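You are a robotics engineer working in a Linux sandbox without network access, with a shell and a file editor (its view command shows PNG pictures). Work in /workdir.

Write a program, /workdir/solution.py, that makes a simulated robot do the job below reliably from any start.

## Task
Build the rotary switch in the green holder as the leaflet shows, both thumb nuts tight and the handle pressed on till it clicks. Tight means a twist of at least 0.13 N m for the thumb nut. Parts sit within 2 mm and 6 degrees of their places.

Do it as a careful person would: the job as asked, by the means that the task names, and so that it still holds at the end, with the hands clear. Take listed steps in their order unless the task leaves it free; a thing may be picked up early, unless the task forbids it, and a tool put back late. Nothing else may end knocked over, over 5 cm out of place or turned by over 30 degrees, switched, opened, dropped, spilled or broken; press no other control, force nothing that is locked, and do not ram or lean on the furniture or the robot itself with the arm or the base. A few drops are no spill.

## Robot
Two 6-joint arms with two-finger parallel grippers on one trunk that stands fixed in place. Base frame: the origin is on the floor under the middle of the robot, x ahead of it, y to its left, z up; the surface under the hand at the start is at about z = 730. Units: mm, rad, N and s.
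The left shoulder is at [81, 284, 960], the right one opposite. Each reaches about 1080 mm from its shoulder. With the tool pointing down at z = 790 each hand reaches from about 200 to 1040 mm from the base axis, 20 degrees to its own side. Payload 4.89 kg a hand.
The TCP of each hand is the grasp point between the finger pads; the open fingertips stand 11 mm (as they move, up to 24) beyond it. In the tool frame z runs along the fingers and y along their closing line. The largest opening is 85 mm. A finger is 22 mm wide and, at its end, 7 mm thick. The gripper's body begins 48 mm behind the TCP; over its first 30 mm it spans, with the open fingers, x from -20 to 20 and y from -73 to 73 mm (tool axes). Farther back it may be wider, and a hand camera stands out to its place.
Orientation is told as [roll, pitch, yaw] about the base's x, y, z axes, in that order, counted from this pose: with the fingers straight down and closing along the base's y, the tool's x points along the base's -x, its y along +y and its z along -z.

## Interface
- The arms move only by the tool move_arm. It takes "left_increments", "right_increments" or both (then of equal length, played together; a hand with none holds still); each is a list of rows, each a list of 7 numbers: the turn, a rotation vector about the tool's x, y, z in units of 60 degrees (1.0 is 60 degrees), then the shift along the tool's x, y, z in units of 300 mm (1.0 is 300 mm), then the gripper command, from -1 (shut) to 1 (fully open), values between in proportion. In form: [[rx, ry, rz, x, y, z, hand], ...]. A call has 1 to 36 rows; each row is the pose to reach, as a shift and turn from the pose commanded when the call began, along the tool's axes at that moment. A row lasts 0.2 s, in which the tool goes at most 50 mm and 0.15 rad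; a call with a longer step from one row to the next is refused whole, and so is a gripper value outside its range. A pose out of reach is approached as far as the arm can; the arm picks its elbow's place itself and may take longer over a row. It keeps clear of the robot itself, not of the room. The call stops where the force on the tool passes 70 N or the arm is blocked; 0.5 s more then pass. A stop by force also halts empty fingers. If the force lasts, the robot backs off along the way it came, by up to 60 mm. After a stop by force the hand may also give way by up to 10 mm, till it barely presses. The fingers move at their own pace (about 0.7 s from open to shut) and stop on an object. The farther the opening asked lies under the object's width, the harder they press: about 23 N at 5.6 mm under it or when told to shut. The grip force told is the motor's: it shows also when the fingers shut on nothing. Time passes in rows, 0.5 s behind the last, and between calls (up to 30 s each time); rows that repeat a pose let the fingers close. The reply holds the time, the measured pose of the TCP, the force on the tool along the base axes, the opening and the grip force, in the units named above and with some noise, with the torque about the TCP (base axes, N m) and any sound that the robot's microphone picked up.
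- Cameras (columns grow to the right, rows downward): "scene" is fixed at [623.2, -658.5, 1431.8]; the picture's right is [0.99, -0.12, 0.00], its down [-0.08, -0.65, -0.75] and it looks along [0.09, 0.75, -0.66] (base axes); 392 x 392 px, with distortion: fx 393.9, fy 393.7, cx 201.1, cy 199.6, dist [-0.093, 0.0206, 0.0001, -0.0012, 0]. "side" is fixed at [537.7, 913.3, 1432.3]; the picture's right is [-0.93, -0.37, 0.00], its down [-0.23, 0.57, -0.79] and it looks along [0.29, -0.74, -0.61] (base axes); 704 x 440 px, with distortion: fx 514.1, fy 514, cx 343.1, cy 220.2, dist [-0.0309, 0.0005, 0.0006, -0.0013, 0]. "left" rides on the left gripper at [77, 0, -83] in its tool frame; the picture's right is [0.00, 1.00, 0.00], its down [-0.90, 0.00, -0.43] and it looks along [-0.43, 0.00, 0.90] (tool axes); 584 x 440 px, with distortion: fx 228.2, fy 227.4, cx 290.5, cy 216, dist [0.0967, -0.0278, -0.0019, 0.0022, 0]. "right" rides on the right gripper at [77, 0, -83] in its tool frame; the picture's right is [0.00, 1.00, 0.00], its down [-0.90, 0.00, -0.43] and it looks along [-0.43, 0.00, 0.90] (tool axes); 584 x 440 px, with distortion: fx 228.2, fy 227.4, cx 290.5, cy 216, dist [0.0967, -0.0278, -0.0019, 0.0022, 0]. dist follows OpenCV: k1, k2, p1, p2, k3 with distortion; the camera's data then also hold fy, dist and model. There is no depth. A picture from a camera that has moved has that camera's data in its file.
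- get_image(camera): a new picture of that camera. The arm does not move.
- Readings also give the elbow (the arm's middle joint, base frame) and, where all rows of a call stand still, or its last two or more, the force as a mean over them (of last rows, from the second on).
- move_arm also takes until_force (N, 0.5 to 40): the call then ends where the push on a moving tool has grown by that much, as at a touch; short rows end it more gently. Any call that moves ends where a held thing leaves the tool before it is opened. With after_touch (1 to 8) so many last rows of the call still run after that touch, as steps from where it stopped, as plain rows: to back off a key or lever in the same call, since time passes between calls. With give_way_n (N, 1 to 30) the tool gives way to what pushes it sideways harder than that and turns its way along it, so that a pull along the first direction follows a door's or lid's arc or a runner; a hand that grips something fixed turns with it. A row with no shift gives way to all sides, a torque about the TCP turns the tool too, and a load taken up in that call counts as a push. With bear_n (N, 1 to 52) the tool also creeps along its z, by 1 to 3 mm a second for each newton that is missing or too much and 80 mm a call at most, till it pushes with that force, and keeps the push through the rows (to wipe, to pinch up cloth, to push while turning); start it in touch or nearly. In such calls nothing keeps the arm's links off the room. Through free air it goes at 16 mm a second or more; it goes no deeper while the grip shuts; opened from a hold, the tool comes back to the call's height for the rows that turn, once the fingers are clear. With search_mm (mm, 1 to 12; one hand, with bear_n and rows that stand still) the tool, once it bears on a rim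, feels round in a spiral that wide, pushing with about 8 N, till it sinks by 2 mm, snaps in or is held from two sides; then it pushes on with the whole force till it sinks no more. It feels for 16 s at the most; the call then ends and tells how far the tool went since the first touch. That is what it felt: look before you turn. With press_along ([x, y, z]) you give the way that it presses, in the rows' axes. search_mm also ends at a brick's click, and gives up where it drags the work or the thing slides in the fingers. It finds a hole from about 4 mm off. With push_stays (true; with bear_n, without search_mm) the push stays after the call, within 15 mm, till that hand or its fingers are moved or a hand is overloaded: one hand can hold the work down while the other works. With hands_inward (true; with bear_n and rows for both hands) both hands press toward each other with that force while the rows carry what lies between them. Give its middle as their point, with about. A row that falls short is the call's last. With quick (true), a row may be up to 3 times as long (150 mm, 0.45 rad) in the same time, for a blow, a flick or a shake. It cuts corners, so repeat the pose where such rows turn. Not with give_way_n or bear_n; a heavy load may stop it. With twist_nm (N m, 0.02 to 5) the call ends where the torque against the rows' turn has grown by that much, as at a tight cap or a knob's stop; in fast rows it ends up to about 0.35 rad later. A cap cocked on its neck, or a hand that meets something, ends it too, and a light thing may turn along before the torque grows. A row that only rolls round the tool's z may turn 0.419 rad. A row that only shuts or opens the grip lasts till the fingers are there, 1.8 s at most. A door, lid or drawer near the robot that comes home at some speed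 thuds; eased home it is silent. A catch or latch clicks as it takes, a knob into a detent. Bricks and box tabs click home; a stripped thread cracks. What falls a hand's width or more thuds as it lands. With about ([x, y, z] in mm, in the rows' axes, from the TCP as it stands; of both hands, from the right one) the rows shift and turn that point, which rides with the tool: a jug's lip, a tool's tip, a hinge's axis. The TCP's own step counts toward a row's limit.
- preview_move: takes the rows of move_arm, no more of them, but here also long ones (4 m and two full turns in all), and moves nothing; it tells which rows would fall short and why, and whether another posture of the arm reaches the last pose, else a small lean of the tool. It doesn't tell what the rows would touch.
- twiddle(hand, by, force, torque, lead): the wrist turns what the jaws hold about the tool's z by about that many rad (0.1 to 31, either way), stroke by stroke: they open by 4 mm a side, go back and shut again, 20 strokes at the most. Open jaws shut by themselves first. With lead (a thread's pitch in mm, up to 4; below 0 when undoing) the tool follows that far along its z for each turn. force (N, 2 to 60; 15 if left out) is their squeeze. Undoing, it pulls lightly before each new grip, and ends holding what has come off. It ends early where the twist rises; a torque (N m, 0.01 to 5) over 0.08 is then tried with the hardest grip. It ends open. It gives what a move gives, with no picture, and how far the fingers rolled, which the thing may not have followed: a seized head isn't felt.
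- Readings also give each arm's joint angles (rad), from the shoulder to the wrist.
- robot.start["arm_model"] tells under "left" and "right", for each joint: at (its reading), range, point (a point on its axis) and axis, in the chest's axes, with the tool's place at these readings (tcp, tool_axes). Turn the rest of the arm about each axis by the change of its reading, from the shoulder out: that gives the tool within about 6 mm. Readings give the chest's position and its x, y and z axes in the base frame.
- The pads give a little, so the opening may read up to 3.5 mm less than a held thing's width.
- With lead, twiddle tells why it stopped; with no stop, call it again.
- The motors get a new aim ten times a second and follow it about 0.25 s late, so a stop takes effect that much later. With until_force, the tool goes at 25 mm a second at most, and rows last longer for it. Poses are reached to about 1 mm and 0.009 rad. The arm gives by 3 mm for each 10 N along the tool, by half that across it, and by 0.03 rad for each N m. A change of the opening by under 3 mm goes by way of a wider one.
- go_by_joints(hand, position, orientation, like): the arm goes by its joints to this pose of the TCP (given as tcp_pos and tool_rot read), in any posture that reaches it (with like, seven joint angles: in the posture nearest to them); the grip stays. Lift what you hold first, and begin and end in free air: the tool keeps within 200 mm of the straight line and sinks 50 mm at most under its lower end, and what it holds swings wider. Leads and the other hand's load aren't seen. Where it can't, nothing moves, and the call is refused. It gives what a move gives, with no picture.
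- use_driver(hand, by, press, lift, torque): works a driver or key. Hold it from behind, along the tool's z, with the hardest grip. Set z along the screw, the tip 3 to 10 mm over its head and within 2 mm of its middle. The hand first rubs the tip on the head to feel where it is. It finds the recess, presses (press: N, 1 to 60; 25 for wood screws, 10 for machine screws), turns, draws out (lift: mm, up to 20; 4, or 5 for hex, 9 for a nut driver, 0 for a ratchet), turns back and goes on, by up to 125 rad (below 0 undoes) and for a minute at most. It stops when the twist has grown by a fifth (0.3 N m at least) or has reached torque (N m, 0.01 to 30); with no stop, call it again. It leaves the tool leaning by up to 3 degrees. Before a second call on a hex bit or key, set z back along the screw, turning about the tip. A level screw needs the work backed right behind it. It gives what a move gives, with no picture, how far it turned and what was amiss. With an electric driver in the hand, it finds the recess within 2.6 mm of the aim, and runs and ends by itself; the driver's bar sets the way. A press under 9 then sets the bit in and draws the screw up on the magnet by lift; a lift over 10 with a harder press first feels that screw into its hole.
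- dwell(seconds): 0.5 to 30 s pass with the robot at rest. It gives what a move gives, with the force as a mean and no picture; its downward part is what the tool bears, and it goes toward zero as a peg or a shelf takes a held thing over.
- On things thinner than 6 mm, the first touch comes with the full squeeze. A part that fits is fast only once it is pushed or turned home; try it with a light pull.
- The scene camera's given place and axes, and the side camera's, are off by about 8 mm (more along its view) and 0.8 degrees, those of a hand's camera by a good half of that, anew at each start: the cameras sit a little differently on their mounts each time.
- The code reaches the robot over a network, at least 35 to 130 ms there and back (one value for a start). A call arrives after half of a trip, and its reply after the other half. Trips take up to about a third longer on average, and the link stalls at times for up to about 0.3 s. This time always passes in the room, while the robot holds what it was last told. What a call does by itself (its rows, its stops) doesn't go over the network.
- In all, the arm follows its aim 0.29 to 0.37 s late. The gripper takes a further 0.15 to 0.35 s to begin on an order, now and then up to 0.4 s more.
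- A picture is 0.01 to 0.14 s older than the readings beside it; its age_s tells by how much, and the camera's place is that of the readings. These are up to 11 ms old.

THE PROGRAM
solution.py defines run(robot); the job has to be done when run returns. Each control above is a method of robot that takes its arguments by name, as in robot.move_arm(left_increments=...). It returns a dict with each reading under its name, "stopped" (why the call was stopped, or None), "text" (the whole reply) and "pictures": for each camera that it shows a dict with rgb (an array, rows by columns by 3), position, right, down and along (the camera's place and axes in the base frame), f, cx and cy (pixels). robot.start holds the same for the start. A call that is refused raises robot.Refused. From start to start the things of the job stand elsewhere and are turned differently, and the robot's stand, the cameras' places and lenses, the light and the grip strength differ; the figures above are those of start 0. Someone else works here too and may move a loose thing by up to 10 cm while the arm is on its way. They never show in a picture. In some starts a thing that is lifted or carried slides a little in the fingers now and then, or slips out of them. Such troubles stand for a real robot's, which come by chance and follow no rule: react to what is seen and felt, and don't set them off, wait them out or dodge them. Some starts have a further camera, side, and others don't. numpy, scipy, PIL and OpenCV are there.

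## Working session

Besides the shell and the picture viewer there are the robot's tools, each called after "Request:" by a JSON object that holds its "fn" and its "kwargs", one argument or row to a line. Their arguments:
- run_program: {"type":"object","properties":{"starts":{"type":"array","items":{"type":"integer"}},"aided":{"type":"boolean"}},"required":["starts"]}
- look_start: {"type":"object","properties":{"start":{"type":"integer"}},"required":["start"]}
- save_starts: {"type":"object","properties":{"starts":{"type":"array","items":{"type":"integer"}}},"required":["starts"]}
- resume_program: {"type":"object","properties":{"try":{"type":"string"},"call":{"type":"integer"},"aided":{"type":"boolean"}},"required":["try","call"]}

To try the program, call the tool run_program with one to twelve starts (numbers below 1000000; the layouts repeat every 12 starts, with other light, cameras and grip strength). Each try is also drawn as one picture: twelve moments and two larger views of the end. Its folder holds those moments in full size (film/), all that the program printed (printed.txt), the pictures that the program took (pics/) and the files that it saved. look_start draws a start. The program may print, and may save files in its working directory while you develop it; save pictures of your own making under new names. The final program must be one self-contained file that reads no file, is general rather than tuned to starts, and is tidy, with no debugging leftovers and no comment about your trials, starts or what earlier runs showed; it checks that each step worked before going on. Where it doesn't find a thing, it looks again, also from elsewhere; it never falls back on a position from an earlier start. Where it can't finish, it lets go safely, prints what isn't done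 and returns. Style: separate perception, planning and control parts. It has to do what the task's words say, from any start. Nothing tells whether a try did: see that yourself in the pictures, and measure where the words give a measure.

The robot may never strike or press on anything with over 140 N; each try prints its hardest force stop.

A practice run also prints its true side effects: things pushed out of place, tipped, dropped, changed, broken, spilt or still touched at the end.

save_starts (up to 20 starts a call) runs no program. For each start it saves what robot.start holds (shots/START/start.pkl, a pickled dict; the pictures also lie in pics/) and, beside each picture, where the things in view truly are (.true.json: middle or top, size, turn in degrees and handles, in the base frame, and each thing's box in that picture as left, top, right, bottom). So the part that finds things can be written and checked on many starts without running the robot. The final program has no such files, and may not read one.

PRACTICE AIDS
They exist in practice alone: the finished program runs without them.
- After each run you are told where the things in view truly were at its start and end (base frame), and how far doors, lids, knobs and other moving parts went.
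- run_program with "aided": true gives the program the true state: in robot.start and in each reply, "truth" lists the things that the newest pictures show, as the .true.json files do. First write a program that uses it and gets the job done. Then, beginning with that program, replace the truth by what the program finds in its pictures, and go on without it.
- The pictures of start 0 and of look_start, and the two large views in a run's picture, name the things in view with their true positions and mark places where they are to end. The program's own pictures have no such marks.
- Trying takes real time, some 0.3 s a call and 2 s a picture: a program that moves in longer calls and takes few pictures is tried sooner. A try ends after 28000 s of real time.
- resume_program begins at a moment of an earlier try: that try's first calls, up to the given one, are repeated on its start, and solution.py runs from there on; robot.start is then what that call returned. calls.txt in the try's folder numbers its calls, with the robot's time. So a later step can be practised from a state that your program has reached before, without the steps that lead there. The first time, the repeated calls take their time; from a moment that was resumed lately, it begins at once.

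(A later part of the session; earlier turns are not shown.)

```bash
cd /workdir/src; cat h_job.py
```

```text
# ======================================================================================
# The job
# ======================================================================================

class Scout:
    """Takes the hands to where they can see, and keeps the bench's record up to date."""

    OVERVIEWS = ((600, 60), (700, 200), (520, -40))                 # x and y toward the hand's own side
    CALIBRATION_VIEWS = ((-2.6, (0, -0.35), 200), (-1.57, (0.5, -0.4), 230), (-0.6, (-0.5, -0.15), 230),
                         (0.4, (0, -0.05), 205), (1.57, (-0.5, -0.45), 230), (2.6, (0.45, -0.15), 230))
    TILES = tuple((x, y, 0) for y in (-340, -115, 110, 335) for x in (-220, -30, 160))      # from the holder
    TILE_SIZE = 380
    SURE = 0.42             # a sighting of more merit than this ends a search

    def __init__(self, team, to_do):
        self.team, self.to_do = team, to_do
        self.surveys = 0
        self.first_looks = []       # at the table: pairs of a view and the middle of its tile
        self.switch_view = None     # of the switch as far as it is built

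    @property
    def bench(self):
        return self.team.bench

    @property
    def shapes(self):
        """Those of the parts that have still to be fitted."""
        return [step.shape for step in self.to_do]

    def get_bearings(self):
        """Finds the holder and the leaflet, learns how the hand cameras sit, and finds the parts."""
        self.team.use('right')
        holders = []
        for side in ('left', 'right'):
            self.team.use(side)
            overview = self._overview()
            holders.append(self._calibrate())
            self.bench.holder.pose = mean_pose(holders)
            self.bench.leaflet = find_leaflet([overview], self.bench.holder.pose)
            self.first_looks += self._tile_views(np.zeros(3), 0.0)
        looks = self.first_looks
        self.bench.take_stock(looks, self.TILE_SIZE, self.shapes)
        while self.bench.missing(self.shapes) and self.surveys < 2:
            looks = looks + self._survey()
            self.bench.take_stock(looks, self.TILE_SIZE, self.shapes)
        if not self.bench.stand:
            raise Trouble('the stand with the spindle is not in sight')

    def _overview(self):
        arm = self.team.arm
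        for x, y in self.OVERVIEWS:
            self.team.travel(Pose((x, y if arm.side == 'left' else -y, 1080), tool_axes(0.0, (0.45, 0.0))))
            view = arm.look()
            if self.bench:
                return view
            holder = find_fixture([(view, np.array([750, arm.aim.p[1], TABLE]))], HOLDER, 620)
            if holder:
                self.team.work_at(Bench(holder, find_leaflet([view], holder.pose)))
                return view
        raise Trouble('the green holder is not in sight')

    def _calibrate(self):
        """Learns the working hand's camera mount from the holder. Returns the holder's pose."""
        arm, holder = self.team.arm, self.bench.holder.pose
        heading = arm.kinematics.heading(Pose(holder.p, FINGERS_DOWN))
        for offset in (0.0, 0.3):
            views, tools = [], []
            for yaw, slant, distance in self.CALIBRATION_VIEWS:
                view = self.team.view(holder.p + UP * HOLDER.height, distance, heading + yaw + offset, slant)
                if view:
                    views.append(view)
                    tools.append(arm.pose)
            if len(views) >= 4:
                arm.mount.correction = Pose()
                arm.mount.match_readings(views, tools)
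                pose, scores = calibrate(views, HOLDER, holder)
                if np.median(scores) > 0.45:
                    return pose
        raise Trouble(f'the {arm.side} camera does not show the holder well enough')

    def _tile_views(self, offset, yaw):
        middles = [self.bench.holder.pose.p + tile + offset for tile in self.TILES]
        looks = [(self.team.view(middle, 240, yaw), middle) for middle in middles
                 if (middle[1] > 0) == (self.team.arm.side == 'left')]
        return [look for look in looks if look[0]]

    def _survey(self):
        """Looks over the whole table, from other places each time."""
        self.surveys += 1
        looks = []
        for side in sorted(PARKING, key=lambda name: name != self.team.arm.side):
            self.team.use(side)
            looks += self._tile_views(about_z(2.0 * self.surveys) @ (50, 0, 0), 1.2 * (-1) ** self.surveys)
        return looks

    def _look_again(self, looks):
        looks = sorted(looks, key=lambda look: look[0].mount.side != self.team.arm.side)
        return [(self.team.view_again(view), middle) for view, middle in looks]

    def look_at(self, part):
        """An upright part as the hand sees it from where it hovers; None if it is no longer there."""
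        view, bench = self.team.arm.look(), self.bench
        if part.shape is SPINDLE:
            stand = refine([view], STAND, part.pose @ SPINDLE_IN_STAND.inverse(), cover=[part])
            return Thing(SPINDLE, stand.pose @ SPINDLE_IN_STAND) if stand.score > 0.3 else part
        return identify(view, part, [other.shape for other in bench.loose], bench.settled)

    def examine(self, thing):
        """Looks at a supposed part from close by and from all sides. Returns the ways in which it may lie."""
        bench, heading = self.bench, self.team.turn_to(thing.middle)
        known = [other for other in bench.things if other is not thing]
        bench.loose.append(thing)
        try:
            views = [self.team.view(thing.middle, 150 + thing.shape.size.max(), heading + yaw, (0.0, 0.2),
                                    CARRYING_HEIGHT + 7) for yaw in (-2.3, -0.8, 0.8, 2.3)]
        finally:
            bench.loose.remove(thing)
        views = list(filter(None, views))
        if not views:
            return [thing]
        in_berths = self._in_berths(views, thing.shape, known)
        return fit_again(views, thing, known) + [part for part in in_berths if norm(part.middle - thing.middle) < 25]

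    def _in_berths(self, views, shape, known):
        """How the part would lie if it had dropped toward its seat or, for the spindle, back into its stand."""
        parts, step = [], self.to_do[0]
        if shape is step.shape:
            seat = self.bench.end(step)
            parts.append(find_in_place(views, shape, seat, TABLE + step.entry - seat.p[2], known))
        if shape is SPINDLE:
            berth = self.bench.stand.pose @ SPINDLE_IN_STAND
            part = find_in_place(views, shape, berth, 0, known)
            parts.append(Thing(shape, berth, part.score) if part.in_line_with(berth) else part)
        return parts

    def _find_newcomer(self, lost, tiles):
        """The best sighting of the lost part among what is new on the tiles and the switch, and its merit."""
        bench = self.bench
        on_switch = self._look_again([(self.switch_view, bench.holder.pose.p)] if self.switch_view else [])
        on_table = self._look_again(tiles)
        table_views, switch_views = ([view for view, _ in looks] for looks in (on_table, on_switch))

        def merit(thing):
            novelty = bench.novelty(thing, table_views, switch_views)
            return (bench.credit(thing) + novelty) / 2 if novelty > 0.12 and bench.may_be_ours(thing) else 0.0

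        sightings = [*find_fallen(on_table + on_switch, lost, self.TILE_SIZE, bench.things),
                     *self._in_berths(table_views + switch_views, lost.shape, bench.things)]
        sightings = sorted((thing for thing in sightings if merit(thing) > 0.2),
                           key=lambda thing: min(norm(thing.middle - lost.middle), 200) / 2000 - merit(thing))
        best = (None, 0.0)
        for thing in sightings[:3]:
            best = max([best, *((seen, merit(seen)) for seen in self.examine(thing) if seen.score > 0.3)],
                       key=lambda rated: rated[1])
            if best[1] > self.SURE:
                break
        return best

    def search(self, lost):
        """Looks for a part round where it was last, then everywhere. Lists it and returns True if it is found."""
        tiles = sorted(self.first_looks, key=lambda look: norm((look[1] - lost.middle)[:2]))
        for count, enough in ((4, 0.34), (len(tiles), 0.26)):
            part, merit = self._find_newcomer(lost, tiles[:count])
            if merit > enough:
                self.bench.loose.insert(0, part)
                return True
        self.bench.renew_stock(self._survey() + self._survey(), self.TILE_SIZE, self.shapes)
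        if lost.shape in self.bench.missing(self.shapes):
            print(f'No {lost.shape.name} in sight.')
            return False
        return True

    def follow(self, thing):
        """Finds out where and how a part has come to rest that was let go in this pose."""
        if not self.list_best(self.examine(Thing(thing.shape, thing.pose.raised(TABLE - thing.footing[2])))):
            self.search(thing)

    def list_best(self, sightings):
        """Lists the best of a part's sightings among the loose things, if it is sure. Returns whether it is."""
        seen = best_of(part for part in sightings if not lies_inside(part, self.bench.things))
        if seen and seen.score > self.SURE:
            self.bench.loose.insert(0, seen)
        return seen in self.bench.loose

    def confirm(self, part, doubtful):
        """Whether the step's part is in its seat. The hand begins over the switch with its fingers open.

        Where there is doubt one view will not do: from one side, a part on its seat's rim looks much like a seated one.
        """
        view = self.team.arm.look()
        seen = seated_pose([view], part, self.bench.settled)
        if doubtful or seen.score < 0.3 or not close_to(seen.pose, part.pose, 2.6, 0.1):
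            sightings = self.examine(part)
            if not show_seated(sightings, self.bench.end(self.to_do[0])):
                if not self.list_best(sightings):
                    self.search(part)
                return False
        self.switch_view = view
        return True


class Builder:
    """Does the leaflet's steps, one after the other."""

    ROUNDS_PER_STEP = 20    # a search in vain counts for five
    SEATED = 1.8            # a part that stops this little over its seat is in it
    FAIRLY_SEATED = 3.2     # up to here it may have slid in the fingers: any rim would hold it higher
    DROPS_IN = {SPINDLE: 8.0, REAR_PLATE: 6.0}      # these are past the rim by then, and are left to sink
    LIGHT_GRIP = 13.5       # on a nut this opening slips long before the thread can come to harm
    STROKE_GAP = 24.0
    TIGHT = 0.145           # N m that a nut has to resist with
    SNUG = (0.22, 0.27)     # N m that it is given for a margin, as far as the grip holds

    def __init__(self, robot):
        self.team = Team(robot)
        self.to_do = leaflet_steps()
        self.scout = Scout(self.team, self.to_do)
        self.planner = None
        self.unlisted = None        # the part at hand where it was last, while the bench has no place for it
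        self.rounds_left = 0
        self.done = []              # pairs of a step and its part
        self.reviews_left = 6

    @property
    def arm(self):
        return self.team.arm

    @property
    def bench(self):
        return self.team.bench

    @property
    def step(self):
        return self.to_do[0]

    def build(self):
        self.scout.get_bearings()
        self.planner = TransferPlanner({side: arm.kinematics for side, arm in self.team.arms.items()}, self.bench)
        while self.to_do:
            self._do_step()
            self.done.append((self.to_do.pop(0), self.bench.fitted[-1]))

    def _do_step(self):
        last_trouble, self.rounds_left = None, self.ROUNDS_PER_STEP
        while self.rounds_left > 0:
            self.rounds_left -= 1
            try:
                if last_trouble:
                    self._recover()
                if isinstance(last_trouble, Blocked) and self.reviews_left:
                    self.reviews_left -= 1
                    self._review()
                last_trouble = None
                if self._advance():
                    return
            except Trouble as trouble:
                print(f'{self.step.name}: {trouble}')
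                last_trouble, self.unlisted = trouble, trouble.dropped or self.unlisted
        raise Trouble(f'the {self.step.name} could not be fitted')

    def _advance(self):
        """Moves one part, or looks for one. Returns whether the step is done."""
        transfer = self.planner.plan(self.to_do, self.arm.side)
        if not transfer:
            self._renew_record()
            return False
        if not self._take(transfer.part, transfer.pick):
            return False
        if not transfer.final:
            self.arm.shift(UP * lift_height(transfer.part.shape))
            self._put_down(transfer.target, transfer.part.is_upright)
            return False
        in_line = transfer.part.in_line_with(transfer.target)
        return self._fit(transfer.target if in_line else self._bring(transfer.target))

    def _renew_record(self):
        """Looks for the step's part anew, when none can be taken."""
        part = next((part for part in self.bench.loose if part.shape is self.step.shape), None)
        if part:
            self.bench.remove(part)
        self.bench.bumps.clear()
        self._search(part or Thing(self.step.shape, self.bench.seat(self.step)))

    def _search(self, part):
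        self.unlisted = part
        if not self.scout.search(part):
            self.rounds_left -= 4
        self.unlisted = None

    def _take(self, part, pick):
        """Grasps the part. Returns False, with the record put right, if it is not where it was."""
        arm, shape, hold, source = self.team.use(pick.side), part.shape, pick.hold, pick.source
        arm.opening = pick.opening
        self.team.travel(hover_pose(shape, source, hold))
        seen = self.scout.look_at(Thing(shape, source)) if part.is_upright else Thing(shape, source)
        self.bench.remove(part)
        if not seen and not self.bench.times_missed(part):
            self.bench.misses.append(part)
            self._search(part)
            return False
        seen = seen or Thing(shape, source)
        if seen.shape is not shape or not close_to(seen.pose, source, 3.0, 0.12):
            self.bench.loose.insert(0, seen)
            return False
        self.unlisted, tool = seen, seen.pose @ hold.tool
        self.bench.misses.append(part)
        arm.settle(hover_pose(shape, seen.pose, hold), 1.0)
        if arm.feel(tool.p - arm.pose.p, 6):
            if norm(arm.pose.p - tool.p) > 3:
                self.bench.bumps.append(arm.fingertips)
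                raise Trouble(f'the fingers met something beside the {shape.name}')
            arm.settle(tool.at_height(max(tool.p[2], arm.pose.p[2] + 0.5)), 0.5)
        else:
            arm.settle(tool, 0.5)
        arm.grasp(shape, hold.tool.inverse().shifted(arm.pose.local(tool.p) * (1, 0, 1)), hold.width,
                  0.9 if shape is BRIDGE and part.is_upright else 2.0)
        self.bench.misses.pop()
        self.bench.bumps.clear()
        return True

    def _put_down(self, place, sure):
        """Sets the held part on the table. Unless its hold is sure, it is looked at afterwards."""
        arm = self.arm
        part, hold, margin = Thing(arm.load.shape, place), arm.hold, 16 if sure else 26
        tool = place @ hold.tool
        self.team.travel(tool.raised(margin))
        if not arm.feel(UP * -(margin + 12), 4):
            raise Trouble(f'the {part.shape.name} does not reach the table')
        sure, self.unlisted = sure and abs(arm.pose.p[2] - tool.p[2]) < 4, part
        arm.let_go(hold.width + 14)
        arm.shift(-arm.aim.R[:, 2] * (reach_in(part.shape, hold) + 16))
        if sure:
            self.bench.loose.insert(0, part)
        else:
            self.scout.follow(part)
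        self.unlisted = None

    def _bring(self, seat):
        """Carries the held part to just over its way in. Returns the seat as it is seen from there."""
        arm, step = self.arm, self.step
        arm.shift(UP * lift_height(step.shape))
        self.team.travel(seat.at_height(TABLE + step.waiting_height) @ arm.hold.tool)
        if step.shape is BRIDGE:
            seat = bridge_seat(arm.look(), seat, self.bench.settled, arm.load)
        self._line_up(seat)
        return seat

    def _line_up(self, seat):
        arm = self.arm
        over_entry = seat.at_height(TABLE + self.step.entry + 2) @ arm.hold.tool
        arm.settle(over_entry.at_height(arm.pose.p[2]), 1.2)
        if arm.feel(UP * (over_entry.p[2] - arm.pose.p[2]), 6):
            if arm.pose.p[2] > over_entry.p[2] + 4:
                raise Blocked(f'the {self.step.name} met something over its place')
            over_entry = over_entry.at_height(arm.pose.p[2] + 1.5)
        arm.settle(over_entry, point=arm.load.pose.p)

    def _fit(self, seat):
        """Puts the held part into the seat under it and lets go. Returns whether it is then seen to be in."""
        arm, step = self.arm, self.step
        part = self.unlisted = Thing(step.shape, seat.at_height(TABLE + step.end.p[2]))
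        if not self._sink(seat, 3):
            self._draw_out(step.entry + 5)
            self._line_up(seat)
            if not self._sink(seat, 4.5):
                raise Blocked(f'the {step.name} does not go into its seat')
        doubtful = step.shape is BRIDGE and not close_to(arm.load_pose, seat, 1.5, 0.1)
        if step.shape is NUT:
            self._tighten(self._run_down(seat))
        elif step.shape is HANDLE:
            self._press_home(seat)
        arm.ease()
        arm.let_go(arm.load_width + RELEASE)
        self._rise_over_switch()
        arm.set_gap(FULL_GAP)
        if self.scout.confirm(part, doubtful):
            self.bench.fitted.append(part)
        else:
            print(f'{step.name}: it is not in its seat')
        self.unlisted = None
        return part in self.bench.fitted

    def _height_over(self, seat):
        return self.arm.load_pose.p[2] - seat.p[2]

    def _on_the_rods(self):
        """Whether the held part is threaded on the rods, so that moving it sideways would move the whole stack."""
        return self.step.shape in (DECK, FRONT_PLATE) and self.arm.load_pose.p[2] < TABLE + ROD_TOP - 3

    def _sink(self, seat, width):
        """Lowers the held part, feeling for the way wherever it stands on a rim. Returns whether it is down."""
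        arm, shape = self.arm, self.step.shape
        for _ in range(3):
            arm.feel(UP * -(max(self._height_over(seat), 0) + 3), 6)
            height = self._height_over(seat)
            if height < self.SEATED or shape is HANDLE and (arm.clicked or height < 5.5):
                return True
            if self._on_the_rods():
                arm.ease()
                continue
            arm.search_downward(width, 8)
            if self._height_over(seat) > height - 1.5:
                break
        return self._height_over(seat) < self.DROPS_IN.get(shape, self.FAIRLY_SEATED)

    def _draw_out(self, height):
        """Lifts the held part until its underside is this high over the table."""
        rise = TABLE + height - self.arm.load_pose.p[2]
        if rise > 0:
            self.arm.draw_up(rise)

    def _rise_over_switch(self):
        self.arm.shift(UP * max(TABLE + SPINDLE_TOP + 22 - lowest_point(self.arm.aim, self.arm.opening), 10))

    def _run_down(self, seat):
        """Turns the held nut most of the way down in light strokes. Returns the pose at which a stroke begins."""
        arm = self.arm
        run = THREAD_START + min(self._height_over(seat), 0) - PLATE_TOP
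        start, width = arm.aim.raised(-0.5), arm.load_width
        arm.load = None
        if distance_between(start, seat) > 1.5:
            start = Pose((*seat.p[:2], start.p[2]), start.R)
            arm.set_gap(self.STROKE_GAP)
            arm.settle(start)
            arm.set_gap(0)
        end = start @ Pose(R=about_z(NUT_SWEEP))
        for stroke in range(int(run / NUT_PITCH * 2 * np.pi / NUT_SWEEP)):
            if stroke:
                arm.roll_to(end, self.LIGHT_GRIP)
            else:
                arm.roll_to(end, 0, 0.2, twist_nm=0.2)
            if arm.gap < width - 2.5:
                raise Trouble('the nut is no longer between the fingers')
            arm.roll_to(start, self.STROKE_GAP)
        return start

    def _tighten(self, start):
        """Turns the nut on until it is tight and then some more, and tries it once again."""
        def resists(torque):
            stopped = self.arm.twiddle(NUT_SWEEP - 0.2, torque)
            self.arm.roll_to(start, self.STROKE_GAP)
            return stopped

        for _ in range(20):
            if resists(self.TIGHT):
                for torque in self.SNUG:
                    resists(torque)
                if resists(self.TIGHT):
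                    return
        raise Trouble('the nut does not come tight')

    def _press_home(self, seat):
        """Presses the handle on until it has clicked or, if it was on already, stays at its depth."""
        arm = self.arm
        home = seat @ arm.hold.tool
        arm.load = None
        for force in (8, 16, 24):
            arm.feel(UP * (min(home.p[2] - arm.pose.p[2], 0) - force / 2), force)
            if arm.clicked:
                return
        if arm.pose.p[2] > home.p[2] + self.SEATED:
            raise Trouble('the handle does not click')

    def _recover(self):
        """Gets the working hand free and empty, and the record right again."""
        arm = self.arm
        at_switch = distance_between(arm.pose, self.bench.holder.pose) < 55
        if arm.load:
            self._draw_out(self.step.waiting_height if at_switch else 14)
            spot = self.planner.resting_place(arm.side, arm.load.shape, arm.hold, arm.pose)
            if not spot:
                raise Trouble(f'there is no room for the {arm.load.shape.name}')
            return self._put_down(spot, False)
        arm.let_go(max(arm.gap + RELEASE, arm.opening))
        if at_switch:
            self._rise_over_switch()
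        else:
            arm.shift(-arm.aim.R[:, 2] * 30)
        if self.unlisted:
            self._search(self.unlisted)

    def _review(self):
        """Looks for what blocks the step's part: a like one in its seat, or an unseated one on the deck under it."""
        step, bench = self.step, self.bench
        if step.shape in (BRIDGE, NUT):
            self.scout.list_best(self.scout.examine(Thing(step.shape, bench.end(step))))
        elif step.shape in (DECK, FRONT_PLATE):
            for earlier, part in self.done[:-4:-1]:
                if earlier.shape not in (REAR_PLATE, SPINDLE):
                    self._check_again(earlier, part)

    def _check_again(self, step, part):
        """Takes a step back if its part is not in its seat after all."""
        sightings = self.scout.examine(part)
        if not show_seated(sightings, self.bench.end(step)):
            print(f'{step.name}: it is no longer in its seat')
            self.done.remove((step, part))
            self.bench.fitted.remove(part)
            self.to_do.insert(0, step)
            if not self.scout.list_best(sightings):
                self._search(part)

    def _let_go_here(self):
        """The last resort: sets what the hand holds on whatever is under it."""
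        if self.arm.load:
            self.arm.feel(UP * (TABLE - self.arm.pose.p[2]), 4)
            self.arm.let_go(self.arm.load_width + RELEASE)
            self._rise_over_switch()

    def finish(self):
        """Leaves both hands empty and clear of the work."""
        self.unlisted = None
        for action in [self._recover, self._let_go_here] * bool(self.planner and self.to_do) + [self.team.park]:
            try:
                action()
            except Exception as error:
                print(f'While finishing: {error}')


def run(robot):
    builder = Builder(robot)
    try:
        builder.build()
    except Exception as error:
        print(f'Giving up: {error}. Not done: {", ".join(step.name for step in builder.to_do)}.')
    builder.finish()
```

Request:
{"fn": "run_program", "kwargs": {
  "starts": [11004,11005,11006,11007,11008,11009,11010,11011,11012,11013,11014,11015]
}}

```text
start 11004: the program ran to its end; ended at 1552 s after 609 calls; force stops 0; side effects: none; picture: runs/030_start11004/film.png
truly, at the start (base frame, mm): rear plate middle [935.0, 50.0, 771.0], turned 5.0 degrees; flat spindle middle [955.0, -30.0, 778.0], turned -90.0 degrees; contact deck middle [708.0, 185.0, 737.0], turned 130.0 degrees; red cam middle [969.0, 144.0, 735.0], turned 146.0 degrees; contact bridge middle [766.0, 356.0, 735.0], turned 20.0 degrees; contact bridge middle [892.0, -202.0, 735.0], turned -154.0 degrees; contact deck middle [830.0, 462.0, 737.0], turned 13.0 degrees; yellow cam middle [689.0, 9.0, 735.0], turned -154.0 degrees; contact bridge middle [699.0, -164.0, 735.0], turned -95.0 degrees; contact bridge middle [985.0, -131.0, 735.0], turned 76.0 degrees; contact deck middle [882.0, 282.0, 737.0], turned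 -133.0 degrees; blue cam middle [833.0, -7.0, 735.0], turned -33.0 degrees; contact bridge middle [754.0, -15.0, 735.0], turned 95.0 degrees; contact bridge middle [641.0, -96.0, 735.0], turned 67.0 degrees; front plate middle [976.0, 531.0, 738.0], turned -42.0 degrees; marking plate middle [582.0, 276.0, 734.0], turned -152.0 degrees
truly, at the end (base frame, mm): rear plate middle [840.0, 105.0, 781.0], turned -91.0 degrees; flat spindle middle [840.0, 105.0, 789.0], turned -90.0 degrees; contact deck middle [840.0, 105.0, 795.0], turned 89.0 degrees; red cam middle [840.0, 105.0, 774.0], turned -90.0 degrees; contact bridge middle [859.0, 105.0, 789.0], turned -90.0 degrees; contact bridge middle [821.0, 104.0, 774.0], turned -91.0 degrees; contact deck middle [840.0, 105.0, 780.0], turned -90.0 degrees; yellow cam middle [841.0, 105.0, 789.0], turned -90.0 degrees; contact bridge middle [821.0, 105.0, 789.0], turned -90.0 degrees; contact bridge middle [821.0, 105.0, 804.0], turned -91.0 degrees; contact deck middle [840.0, 104.0, 765.0], turned 89.0 degrees; blue cam middle [841.0, 105.0, 804.0], turned -90.0 degrees; contact bridge middle [858.0, 104.0, 774.0], turned -91.0 degrees; contact bridge middle [858.0, 105.0, 804.0], turned -91.0 degrees; front plate middle [839.0, 105.0, 811.0], turned 90.0 degrees; marking plate middle [840.0, 106.0, 818.0], turned 91.0 degrees

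start 11005: the program ran to its end; ended at 1715 s after 653 calls; force stops 0; side effects: none; picture: runs/030_start11005/film.png
truly, at the start (base frame, mm): rear plate middle [757.0, 225.0, 771.0], turned 14.0 degrees; flat spindle middle [905.0, -80.0, 778.0], turned -90.0 degrees; contact deck middle [623.0, 342.0, 737.0], turned -94.0 degrees; red cam middle [743.0, -198.0, 735.0], turned 49.0 degrees; contact bridge middle [701.0, -63.0, 735.0], turned -177.0 degrees; contact bridge middle [753.0, -311.0, 735.0], turned 129.0 degrees; contact deck middle [725.0, 413.0, 737.0], turned -145.0 degrees; yellow cam middle [598.0, -95.0, 735.0], turned 2.0 degrees; contact bridge middle [657.0, 25.0, 735.0], turned -159.0 degrees; contact bridge middle [818.0, -196.0, 735.0], turned -47.0 degrees; contact deck middle [889.0, 379.0, 737.0], turned -171.0 degrees; blue cam middle [883.0, -30.0, 735.0], turned 18.0 degrees; contact bridge middle [729.0, -147.0, 735.0], turned 74.0 degrees; contact bridge middle [897.0, -218.0, 735.0], turned 160.0 degrees; front plate middle [888.0, 172.0, 738.0], turned 91.0 degrees; marking plate middle [820.0, -79.0, 734.0], turned 82.0 degrees
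truly, at the end (base frame, mm): rear plate middle [790.0, 55.0, 781.0], turned -90.0 degrees; flat spindle middle [790.0, 55.0, 789.0], turned -90.0 degrees; contact deck middle [791.0, 56.0, 795.0], turned 90.0 degrees; red cam middle [790.0, 55.0, 774.0], turned 90.0 degrees; contact bridge middle [809.0, 55.0, 774.0], turned 90.0 degrees; contact bridge middle [772.0, 56.0, 804.0], turned 90.0 degrees; contact deck middle [790.0, 55.0, 765.0], turned 90.0 degrees; yellow cam middle [791.0, 56.0, 789.0], turned 90.0 degrees; contact bridge middle [810.0, 56.0, 804.0], turned 90.0 degrees; contact bridge middle [810.0, 55.0, 789.0], turned 90.0 degrees; contact deck middle [791.0, 55.0, 780.0], turned 90.0 degrees; blue cam middle [791.0, 56.0, 804.0], turned -90.0 degrees; contact bridge middle [772.0, 55.0, 774.0], turned 91.0 degrees; contact bridge middle [772.0, 55.0, 789.0], turned -90.0 degrees; front plate middle [791.0, 55.0, 811.0], turned 90.0 degrees; marking plate middle [790.0, 56.0, 818.0], turned 90.0 degrees
bridge 1: the right hand did not get through (it fell short)
bridge 6: the fingers shut to 17.7 mm on the bridge

start 11006: the program ran to its end; ended at 2781 s after 973 calls; force stops 0; side effects: none; picture: runs/030_start11006/film.png
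truly, at the start (base frame, mm): rear plate middle [706.0, 354.0, 771.0], turned 150.0 degrees; flat spindle middle [755.0, -80.0, 778.0], turned -90.0 degrees; contact deck middle [573.0, 352.0, 737.0], turned 46.0 degrees; red cam middle [670.0, 199.0, 735.0], turned 89.0 degrees; contact bridge middle [563.0, -116.0, 735.0], turned -67.0 degrees; contact bridge middle [349.0, -163.0, 735.0], turned -50.0 degrees; contact deck middle [755.0, 41.0, 737.0], turned 13.0 degrees; yellow cam middle [583.0, -354.0, 735.0], turned 126.0 degrees; contact bridge middle [866.0, -223.0, 735.0], turned 52.0 degrees; contact bridge middle [595.0, -100.0, 735.0], turned 151.0 degrees; contact deck middle [831.0, 441.0, 737.0], turned 80.0 degrees; blue cam middle [537.0, -190.0, 735.0], turned 43.0 degrees; contact bridge middle [384.0, -251.0, 735.0], turned 59.0 degrees; contact bridge middle [537.0, -35.0, 735.0], turned -147.0 degrees; front plate middle [743.0, 202.0, 738.0], turned 161.0 degrees; marking plate middle [540.0, 67.0, 734.0], turned -75.0 degrees
truly, at the end (base frame, mm): rear plate middle [640.0, 55.0, 781.0], turned 90.0 degrees; flat spindle middle [640.0, 55.0, 789.0], turned -90.0 degrees; contact deck middle [640.0, 54.0, 765.0], turned -90.0 degrees; red cam middle [640.0, 55.0, 774.0], turned 90.0 degrees; contact bridge middle [660.0, 55.0, 789.0], turned 91.0 degrees; contact bridge middle [622.0, 54.0, 804.0], turned -90.0 degrees; contact deck middle [640.0, 54.0, 780.0], turned 91.0 degrees; yellow cam middle [640.0, 55.0, 789.0], turned 90.0 degrees; contact bridge middle [622.0, 54.0, 774.0], turned -89.0 degrees; contact bridge middle [622.0, 54.0, 789.0], turned 91.0 degrees; contact deck middle [640.0, 54.0, 795.0], turned -90.0 degrees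; blue cam middle [640.0, 55.0, 804.0], turned 90.0 degrees; contact bridge middle [660.0, 55.0, 804.0], turned 90.0 degrees; contact bridge middle [660.0, 55.0, 774.0], turned 91.0 degrees; front plate middle [640.0, 56.0, 811.0], turned 89.0 degrees; marking plate middle [640.0, 56.0, 818.0], turned 90.0 degrees
deck 1: the deck left the fingers
deck 1: the deck left the fingers
deck 3: the deck left the fingers
deck 3: the deck left the fingers
marking plate: the marking plate left the fingers
marking plate: the marking plate left the fingers
marking plate: the marking plate left the fingers

start 11007: the program ran to its end; ended at 1661 s after 650 calls; force stops 0; side effects: none; picture: runs/030_start11007/film.png
truly, at the start (base frame, mm): rear plate middle [598.0, 310.0, 771.0], turned -65.0 degrees; flat spindle middle [905.0, 20.0, 778.0], turned -90.0 degrees; contact deck middle [902.0, 517.0, 737.0], turned -168.0 degrees; red cam middle [928.0, 234.0, 735.0], turned 139.0 degrees; contact bridge middle [811.0, -46.0, 735.0], turned -156.0 degrees; contact bridge middle [893.0, 140.0, 735.0], turned 20.0 degrees; contact deck middle [656.0, 134.0, 737.0], turned 142.0 degrees; yellow cam middle [882.0, -80.0, 735.0], turned 107.0 degrees; contact bridge middle [740.0, -153.0, 735.0], turned 158.0 degrees; contact bridge middle [601.0, 45.0, 735.0], turned 45.0 degrees; contact deck middle [756.0, 338.0, 737.0], turned 31.0 degrees; blue cam middle [976.0, -170.0, 735.0], turned -38.0 degrees; contact bridge middle [760.0, 62.0, 735.0], turned 98.0 degrees; contact bridge middle [858.0, 279.0, 735.0], turned -105.0 degrees; front plate middle [893.0, 349.0, 738.0], turned -160.0 degrees; marking plate middle [877.0, 90.0, 734.0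], turned 105.0 degrees
truly, at the end (base frame, mm): rear plate middle [790.0, 155.0, 781.0], turned -90.0 degrees; flat spindle middle [790.0, 154.0, 789.0], turned -90.0 degrees; contact deck middle [791.0, 155.0, 765.0], turned 90.0 degrees; red cam middle [790.0, 155.0, 774.0], turned 90.0 degrees; contact bridge middle [771.0, 155.0, 789.0], turned -90.0 degrees; contact bridge middle [809.0, 155.0, 804.0], turned -91.0 degrees; contact deck middle [791.0, 155.0, 795.0], turned 89.0 degrees; yellow cam middle [790.0, 155.0, 789.0], turned 90.0 degrees; contact bridge middle [810.0, 155.0, 774.0], turned -90.0 degrees; contact bridge middle [772.0, 156.0, 804.0], turned 89.0 degrees; contact deck middle [790.0, 155.0, 780.0], turned -90.0 degrees; blue cam middle [790.0, 155.0, 804.0], turned 90.0 degrees; contact bridge middle [809.0, 156.0, 789.0], turned -90.0 degrees; contact bridge middle [772.0, 155.0, 774.0], turned -90.0 degrees; front plate middle [790.0, 155.0, 811.0], turned 90.0 degrees; marking plate middle [790.0, 155.0, 818.0], turned -90.0 degrees
handle: the handle left the fingers

start 11008: the program ran to its end; ended at 1999 s after 758 calls; force stops 0; side effects: none; picture: runs/030_start11008/film.png
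truly, at the start (base frame, mm): rear plate middle [609.0, 206.0, 771.0], turned -39.0 degrees; flat spindle middle [905.0, -180.0, 778.0], turned -90.0 degrees; contact deck middle [905.0, -22.0, 737.0], turned 42.0 degrees; red cam middle [975.0, -314.0, 735.0], turned 9.0 degrees; contact bridge middle [795.0, -199.0, 735.0], turned -15.0 degrees; contact bridge middle [838.0, -273.0, 735.0], turned 57.0 degrees; contact deck middle [756.0, 257.0, 737.0], turned 163.0 degrees; yellow cam middle [1045.0, -316.0, 735.0], turned -145.0 degrees; contact bridge middle [853.0, -147.0, 735.0], turned 84.0 degrees; contact bridge middle [683.0, -19.0, 735.0], turned -58.0 degrees; contact deck middle [875.0, 302.0, 737.0], turned -63.0 degrees; blue cam middle [899.0, 53.0, 735.0], turned 108.0 degrees; contact bridge middle [836.0, 76.0, 735.0], turned 85.0 degrees; contact bridge middle [789.0, -268.0, 735.0], turned 94.0 degrees; front plate middle [673.0, 92.0, 738.0], turned -117.0 degrees; marking plate middle [846.0, 156.0, 734.0], turned -72.0 degrees
truly, at the end (base frame, mm): rear plate middle [790.0, -46.0, 781.0], turned 90.0 degrees; flat spindle middle [790.0, -45.0, 789.0], turned -90.0 degrees; contact deck middle [791.0, -45.0, 795.0], turned 90.0 degrees; red cam middle [790.0, -46.0, 774.0], turned -90.0 degrees; contact bridge middle [772.0, -45.0, 774.0], turned -90.0 degrees; contact bridge middle [810.0, -46.0, 789.0], turned -89.0 degrees; contact deck middle [791.0, -46.0, 765.0], turned 90.0 degrees; yellow cam middle [790.0, -45.0, 789.0], turned -90.0 degrees; contact bridge middle [772.0, -46.0, 789.0], turned -89.0 degrees; contact bridge middle [810.0, -46.0, 774.0], turned 90.0 degrees; contact deck middle [791.0, -46.0, 780.0], turned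 91.0 degrees; blue cam middle [790.0, -45.0, 804.0], turned 90.0 degrees; contact bridge middle [772.0, -45.0, 804.0], turned 90.0 degrees; contact bridge middle [810.0, -45.0, 804.0], turned -90.0 degrees; front plate middle [791.0, -45.0, 811.0], turned 90.0 degrees; marking plate middle [791.0, -45.0, 818.0], turned -90.0 degrees
red cam: the red cam left the fingers
deck 2: the deck 2 does not go into its seat

start 11009: the program ran to its end; ended at 1926 s after 740 calls; force stops 0; side effects: none; picture: runs/030_start11009/film.png
truly, at the start (base frame, mm): rear plate middle [636.0, -32.0, 771.0], turned -46.0 degrees; flat spindle middle [855.0, -130.0, 778.0], turned -90.0 degrees; contact deck middle [620.0, 97.0, 737.0], turned 4.0 degrees; red cam middle [858.0, -66.0, 735.0], turned 66.0 degrees; contact bridge middle [722.0, -317.0, 735.0], turned -166.0 degrees; contact bridge middle [708.0, -427.0, 735.0], turned 100.0 degrees; contact deck middle [805.0, 187.0, 737.0], turned 67.0 degrees; yellow cam middle [748.0, -150.0, 735.0], turned 18.0 degrees; contact bridge middle [726.0, -240.0, 735.0], turned 71.0 degrees; contact bridge middle [506.0, -214.0, 735.0], turned -103.0 degrees; contact deck middle [858.0, 356.0, 737.0], turned -148.0 degrees; blue cam middle [848.0, 34.0, 735.0], turned 77.0 degrees; contact bridge middle [656.0, -161.0, 735.0], turned 26.0 degrees; contact bridge middle [682.0, -126.0, 735.0], turned 167.0 degrees; front plate middle [580.0, 378.0, 738.0], turned -79.0 degrees; marking plate middle [624.0, 247.0, 734.0], turned -28.0 degrees
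truly, at the end (base frame, mm): rear plate middle [740.0, 5.0, 781.0], turned 90.0 degrees; flat spindle middle [740.0, 5.0, 789.0], turned -90.0 degrees; contact deck middle [741.0, 5.0, 765.0], turned 90.0 degrees; red cam middle [740.0, 5.0, 774.0], turned 90.0 degrees; contact bridge middle [760.0, 5.0, 789.0], turned 90.0 degrees; contact bridge middle [760.0, 6.0, 804.0], turned -90.0 degrees; contact deck middle [741.0, 5.0, 780.0], turned -90.0 degrees; yellow cam middle [740.0, 5.0, 789.0], turned 90.0 degrees; contact bridge middle [722.0, 5.0, 789.0], turned 90.0 degrees; contact bridge middle [722.0, 5.0, 804.0], turned -90.0 degrees; contact deck middle [741.0, 5.0, 795.0], turned 90.0 degrees; blue cam middle [740.0, 5.0, 804.0], turned 90.0 degrees; contact bridge middle [722.0, 5.0, 774.0], turned 90.0 degrees; contact bridge middle [760.0, 5.0, 774.0], turned -90.0 degrees; front plate middle [741.0, 5.0, 811.0], turned -90.0 degrees; marking plate middle [741.0, 5.0, 818.0], turned -90.0 degrees
spindle: the spindle left the fingers
deck 3: the deck left the fingers
thumb nut 1: the thumb nut left the fingers
marking plate: the marking plate left the fingers

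start 11010: the program ran to its end; ended at 2453 s after 817 calls; force stops 0; side effects: none; picture: runs/030_start11010/film.png
truly, at the start (base frame, mm): rear plate middle [613.0, -81.0, 771.0], turned 60.0 degrees; flat spindle middle [755.0, -80.0, 778.0], turned -90.0 degrees; contact deck middle [491.0, 236.0, 737.0], turned 12.0 degrees; red cam middle [543.0, -32.0, 735.0], turned -179.0 degrees; contact bridge middle [712.0, 153.0, 735.0], turned 75.0 degrees; contact bridge middle [706.0, 183.0, 735.0], turned 8.0 degrees; contact deck middle [606.0, 332.0, 737.0], turned -80.0 degrees; yellow cam middle [378.0, -48.0, 735.0], turned 61.0 degrees; contact bridge middle [905.0, -179.0, 735.0], turned -95.0 degrees; contact bridge middle [780.0, 17.0, 735.0], turned 36.0 degrees; contact deck middle [751.0, 398.0, 737.0], turned -10.0 degrees; blue cam middle [611.0, 184.0, 735.0], turned -7.0 degrees; contact bridge middle [736.0, -142.0, 735.0], turned -171.0 degrees; contact bridge middle [800.0, -181.0, 735.0], turned -64.0 degrees; front plate middle [428.0, 136.0, 738.0], turned 30.0 degrees; marking plate middle [719.0, 261.0, 734.0], turned 92.0 degrees
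truly, at the end (base frame, mm): rear plate middle [640.0, 55.0, 781.0], turned 89.0 degrees; flat spindle middle [640.0, 55.0, 789.0], turned -91.0 degrees; contact deck middle [639.0, 54.0, 765.0], turned -90.0 degrees; red cam middle [640.0, 55.0, 774.0], turned 90.0 degrees; contact bridge middle [622.0, 55.0, 789.0], turned 89.0 degrees; contact bridge middle [659.0, 54.0, 789.0], turned -92.0 degrees; contact deck middle [640.0, 54.0, 780.0], turned 89.0 degrees; yellow cam middle [640.0, 55.0, 789.0], turned 89.0 degrees; contact bridge middle [621.0, 54.0, 774.0], turned 90.0 degrees; contact deck middle [640.0, 55.0, 795.0], turned -91.0 degrees; blue cam middle [640.0, 55.0, 804.0], turned -91.0 degrees; contact bridge middle [659.0, 54.0, 774.0], turned 90.0 degrees; contact bridge middle [659.0, 55.0, 804.0], turned 89.0 degrees; front plate middle [640.0, 55.0, 811.0], turned 89.0 degrees; marking plate middle [640.0, 55.0, 818.0], turned 90.0 degrees; thumb nut middle [640.0, 86.0, 820.0], turned -124.0 degrees
deck 1: the deck left the fingers
deck 1: the deck left the fingers
deck 2: the deck left the fingers
deck 3: the deck left the fingers
bridge 6: the bridge left the fingers
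bridge 6: the bridge left the fingers
marking plate: the marking plate left the fingers

start 11011: the program ran to its end; ended at 2289 s after 863 calls; force stops 0; side effects: none; picture: runs/030_start11011/film.png
truly, at the start (base frame, mm): rear plate middle [670.0, 134.0, 771.0], turned -41.0 degrees; flat spindle middle [905.0, -130.0, 778.0], turned -90.0 degrees; contact deck middle [593.0, 270.0, 737.0], turned -60.0 degrees; red cam middle [653.0, -15.0, 735.0], turned -4.0 degrees; contact bridge middle [808.0, -113.0, 735.0], turned -157.0 degrees; contact bridge middle [707.0, -59.0, 735.0], turned 165.0 degrees; contact deck middle [821.0, 269.0, 737.0], turned -53.0 degrees; yellow cam middle [783.0, -374.0, 735.0], turned -95.0 degrees; contact bridge middle [675.0, -168.0, 735.0], turned 12.0 degrees; contact bridge middle [858.0, -80.0, 735.0], turned 46.0 degrees; contact deck middle [1048.0, 318.0, 737.0], turned 43.0 degrees; blue cam middle [690.0, 44.0, 735.0], turned 144.0 degrees; contact bridge middle [814.0, -153.0, 735.0], turned -48.0 degrees; contact bridge middle [880.0, 17.0, 735.0], turned 46.0 degrees; front plate middle [777.0, 160.0, 738.0], turned 84.0 degrees; marking plate middle [933.0, 239.0, 734.0], turned -101.0 degrees
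truly, at the end (base frame, mm): rear plate middle [790.0, 5.0, 781.0], turned 90.0 degrees; flat spindle middle [791.0, 5.0, 789.0], turned -90.0 degrees; contact deck middle [791.0, 5.0, 780.0], turned -89.0 degrees; red cam middle [791.0, 5.0, 774.0], turned -90.0 degrees; contact bridge middle [772.0, 4.0, 789.0], turned 91.0 degrees; contact bridge middle [772.0, 5.0, 774.0], turned 90.0 degrees; contact deck middle [791.0, 5.0, 765.0], turned -90.0 degrees; yellow cam middle [790.0, 5.0, 789.0], turned -90.0 degrees; contact bridge middle [810.0, 5.0, 789.0], turned -89.0 degrees; contact bridge middle [772.0, 5.0, 804.0], turned -90.0 degrees; contact deck middle [791.0, 5.0, 795.0], turned -91.0 degrees; blue cam middle [790.0, 5.0, 804.0], turned 90.0 degrees; contact bridge middle [810.0, 6.0, 774.0], turned 89.0 degrees; contact bridge middle [810.0, 5.0, 804.0], turned -90.0 degrees; front plate middle [791.0, 5.0, 811.0], turned 90.0 degrees; marking plate middle [791.0, 5.0, 818.0], turned 90.0 degrees
bridge 3: the bridge left the fingers
bridge 3: the bridge left the fingers
thumb nut 1: the right hand cannot settle on its place

start 11012: the program ran to its end; ended at 1843 s after 757 calls; force stops 0; side effects: none; picture: runs/030_start11012/film.png
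truly, at the start (base frame, mm): rear plate middle [700.0, 106.0, 771.0], turned -131.0 degrees; flat spindle middle [955.0, -130.0, 778.0], turned -90.0 degrees; contact deck middle [796.0, 331.0, 737.0], turned 141.0 degrees; red cam middle [739.0, -90.0, 735.0], turned 88.0 degrees; contact bridge middle [855.0, 256.0, 735.0], turned 95.0 degrees; contact bridge middle [977.0, -236.0, 735.0], turned 141.0 degrees; contact deck middle [619.0, 313.0, 737.0], turned 110.0 degrees; yellow cam middle [758.0, -296.0, 735.0], turned 43.0 degrees; contact bridge middle [677.0, -119.0, 735.0], turned 64.0 degrees; contact bridge middle [929.0, -286.0, 735.0], turned 29.0 degrees; contact deck middle [946.0, 231.0, 737.0], turned -31.0 degrees; blue cam middle [754.0, -242.0, 735.0], turned 37.0 degrees; contact bridge middle [851.0, -159.0, 735.0], turned 39.0 degrees; contact bridge middle [929.0, -355.0, 735.0], turned 100.0 degrees; front plate middle [965.0, -19.0, 738.0], turned 11.0 degrees; marking plate middle [720.0, -5.0, 734.0], turned 71.0 degrees
truly, at the end (base frame, mm): rear plate middle [840.0, 4.0, 781.0], turned -90.0 degrees; flat spindle middle [840.0, 5.0, 789.0], turned -90.0 degrees; contact deck middle [841.0, 4.0, 780.0], turned 90.0 degrees; red cam middle [840.0, 5.0, 774.0], turned 90.0 degrees; contact bridge middle [822.0, 4.0, 789.0], turned 90.0 degrees; contact deck middle [840.0, 4.0, 795.0], turned 90.0 degrees; yellow cam middle [840.0, 5.0, 789.0], turned 90.0 degrees; contact bridge middle [859.0, 5.0, 804.0], turned -90.0 degrees; contact bridge middle [859.0, 5.0, 774.0], turned -91.0 degrees; contact deck middle [840.0, 5.0, 765.0], turned -91.0 degrees; blue cam middle [840.0, 5.0, 804.0], turned 90.0 degrees; contact bridge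 middle [860.0, 4.0, 789.0], turned -90.0 degrees; contact bridge middle [821.0, 4.0, 804.0], turned 90.0 degrees; front plate middle [840.0, 5.0, 811.0], turned 90.0 degrees; marking plate middle [840.0, 5.0, 818.0], turned 90.0 degrees; thumb nut middle [840.0, -27.0, 820.0], turned -32.0 degrees
bridge 2: the bridge left the fingers
deck 3: the deck left the fingers
blue cam: the blue cam left the fingers

start 11013: the program ran to its end; ended at 1427 s after 575 calls; force stops 0; side effects: none; picture: runs/030_start11013/film.png
truly, at the start (base frame, mm): rear plate middle [686.0, 266.0, 771.0], turned -165.0 degrees; flat spindle middle [905.0, -30.0, 778.0], turned -90.0 degrees; contact deck middle [565.0, 349.0, 737.0], turned 92.0 degrees; red cam middle [666.0, 175.0, 735.0], turned 147.0 degrees; contact bridge middle [687.0, 3.0, 735.0], turned 47.0 degrees; contact bridge middle [891.0, 48.0, 735.0], turned -74.0 degrees; contact deck middle [767.0, 413.0, 737.0], turned -5.0 degrees; yellow cam middle [660.0, 97.0, 735.0], turned 68.0 degrees; contact bridge middle [753.0, 8.0, 735.0], turned 64.0 degrees; contact bridge middle [905.0, 108.0, 735.0], turned 160.0 degrees; contact deck middle [920.0, 450.0, 737.0], turned 160.0 degrees; blue cam middle [820.0, 207.0, 735.0], turned -66.0 degrees; contact bridge middle [918.0, -244.0, 735.0], turned 38.0 degrees; contact bridge middle [808.0, -31.0, 735.0], turned -86.0 degrees; front plate middle [843.0, 295.0, 738.0], turned -53.0 degrees; marking plate middle [598.0, 35.0, 734.0], turned -28.0 degrees
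truly, at the end (base frame, mm): rear plate middle [790.0, 105.0, 781.0], turned 90.0 degrees; flat spindle middle [790.0, 105.0, 789.0], turned -90.0 degrees; contact deck middle [791.0, 105.0, 795.0], turned -90.0 degrees; red cam middle [790.0, 105.0, 774.0], turned 90.0 degrees; contact bridge middle [809.0, 106.0, 789.0], turned -89.0 degrees; contact bridge middle [771.0, 106.0, 774.0], turned -90.0 degrees; contact deck middle [790.0, 105.0, 765.0], turned -90.0 degrees; yellow cam middle [791.0, 105.0, 789.0], turned 90.0 degrees; contact bridge middle [809.0, 106.0, 774.0], turned -90.0 degrees; contact bridge middle [771.0, 105.0, 789.0], turned 91.0 degrees; contact deck middle [790.0, 105.0, 780.0], turned 91.0 degrees; blue cam middle [791.0, 105.0, 804.0], turned -90.0 degrees; contact bridge middle [772.0, 105.0, 804.0], turned 90.0 degrees; contact bridge middle [810.0, 105.0, 804.0], turned 90.0 degrees; front plate middle [791.0, 105.0, 811.0], turned -90.0 degrees; marking plate middle [791.0, 106.0, 818.0], turned -90.0 degrees

start 11014: the program ran to its end; ended at 1543 s after 608 calls; force stops 0; side effects: none; picture: runs/030_start11014/film.png
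truly, at the start (base frame, mm): rear plate middle [681.0, 119.0, 771.0], turned 95.0 degrees; flat spindle middle [955.0, -180.0, 778.0], turned -90.0 degrees; contact deck middle [728.0, -17.0, 737.0], turned -95.0 degrees; red cam middle [670.0, -121.0, 735.0], turned 67.0 degrees; contact bridge middle [699.0, -307.0, 735.0], turned 59.0 degrees; contact bridge middle [600.0, -148.0, 735.0], turned 2.0 degrees; contact deck middle [868.0, 117.0, 737.0], turned -135.0 degrees; yellow cam middle [940.0, -118.0, 735.0], turned 151.0 degrees; contact bridge middle [955.0, -274.0, 735.0], turned 53.0 degrees; contact bridge middle [985.0, -123.0, 735.0], turned 40.0 degrees; contact deck middle [828.0, 308.0, 737.0], turned -129.0 degrees; blue cam middle [865.0, -177.0, 735.0], turned -15.0 degrees; contact bridge middle [843.0, -431.0, 735.0], turned 177.0 degrees; contact bridge middle [866.0, -278.0, 735.0], turned -118.0 degrees; front plate middle [968.0, 79.0, 738.0], turned -78.0 degrees; marking plate middle [719.0, 209.0, 734.0], turned 37.0 degrees
truly, at the end (base frame, mm): rear plate middle [840.0, -45.0, 781.0], turned 90.0 degrees; flat spindle middle [840.0, -45.0, 789.0], turned -90.0 degrees; contact deck middle [839.0, -46.0, 765.0], turned -90.0 degrees; red cam middle [840.0, -45.0, 774.0], turned 90.0 degrees; contact bridge middle [821.0, -44.0, 789.0], turned 90.0 degrees; contact bridge middle [859.0, -46.0, 774.0], turned 90.0 degrees; contact deck middle [840.0, -44.0, 780.0], turned 90.0 degrees; yellow cam middle [840.0, -45.0, 789.0], turned 90.0 degrees; contact bridge middle [859.0, -44.0, 789.0], turned 90.0 degrees; contact bridge middle [821.0, -45.0, 804.0], turned 90.0 degrees; contact deck middle [840.0, -46.0, 795.0], turned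 90.0 degrees; blue cam middle [840.0, -45.0, 804.0], turned 90.0 degrees; contact bridge middle [859.0, -45.0, 804.0], turned 90.0 degrees; contact bridge middle [821.0, -46.0, 774.0], turned -90.0 degrees; front plate middle [839.0, -44.0, 811.0], turned 90.0 degrees; marking plate middle [839.0, -44.0, 818.0], turned 90.0 degrees

start 11015: the program ran to its end; ended at 1427 s after 587 calls; force stops 0; side effects: none; picture: runs/030_start11015/film.png
truly, at the start (base frame, mm): rear plate middle [620.0, 74.0, 771.0], turned 92.0 degrees; flat spindle middle [905.0, -130.0, 778.0], turned -90.0 degrees; contact deck middle [619.0, 270.0, 737.0], turned -19.0 degrees; red cam middle [908.0, -195.0, 735.0], turned -133.0 degrees; contact bridge middle [687.0, -258.0, 735.0], turned 86.0 degrees; contact bridge middle [917.0, -332.0, 735.0], turned 126.0 degrees; contact deck middle [755.0, 185.0, 737.0], turned 57.0 degrees; yellow cam middle [779.0, -425.0, 735.0], turned 93.0 degrees; contact bridge middle [756.0, -206.0, 735.0], turned -177.0 degrees; contact bridge middle [824.0, -100.0, 735.0], turned 65.0 degrees; contact deck middle [972.0, 306.0, 737.0], turned -101.0 degrees; blue cam middle [647.0, -237.0, 735.0], turned -17.0 degrees; contact bridge middle [699.0, -60.0, 735.0], turned 167.0 degrees; contact bridge middle [873.0, -27.0, 735.0], turned -112.0 degrees; front plate middle [909.0, 95.0, 738.0], turned -68.0 degrees; marking plate middle [915.0, 210.0, 734.0], turned 123.0 degrees
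truly, at the end (base frame, mm): rear plate middle [790.0, 5.0, 781.0], turned 90.0 degrees; flat spindle middle [790.0, 5.0, 789.0], turned -90.0 degrees; contact deck middle [790.0, 5.0, 780.0], turned 90.0 degrees; contact bridge middle [809.0, 6.0, 774.0], turned -90.0 degrees; contact deck middle [790.0, 6.0, 765.0], turned -90.0 degrees; yellow cam middle [790.0, 5.0, 789.0], turned 90.0 degrees; contact bridge middle [771.0, 5.0, 789.0], turned 90.0 degrees; contact bridge middle [809.0, 5.0, 804.0], turned 89.0 degrees; contact deck middle [790.0, 6.0, 795.0], turned 90.0 degrees; blue cam middle [790.0, 5.0, 804.0], turned -90.0 degrees; contact bridge middle [771.0, 5.0, 774.0], turned 90.0 degrees; contact bridge middle [771.0, 6.0, 804.0], turned 90.0 degrees; front plate middle [790.0, 6.0, 811.0], turned -90.0 degrees; marking plate middle [790.0, 6.0, 818.0], turned 90.0 degrees; thumb nut middle [790.0, 36.0, 820.0], turned -160.0 degrees; thumb nut middle [790.0, -26.0, 820.0], turned 48.0 degrees
```

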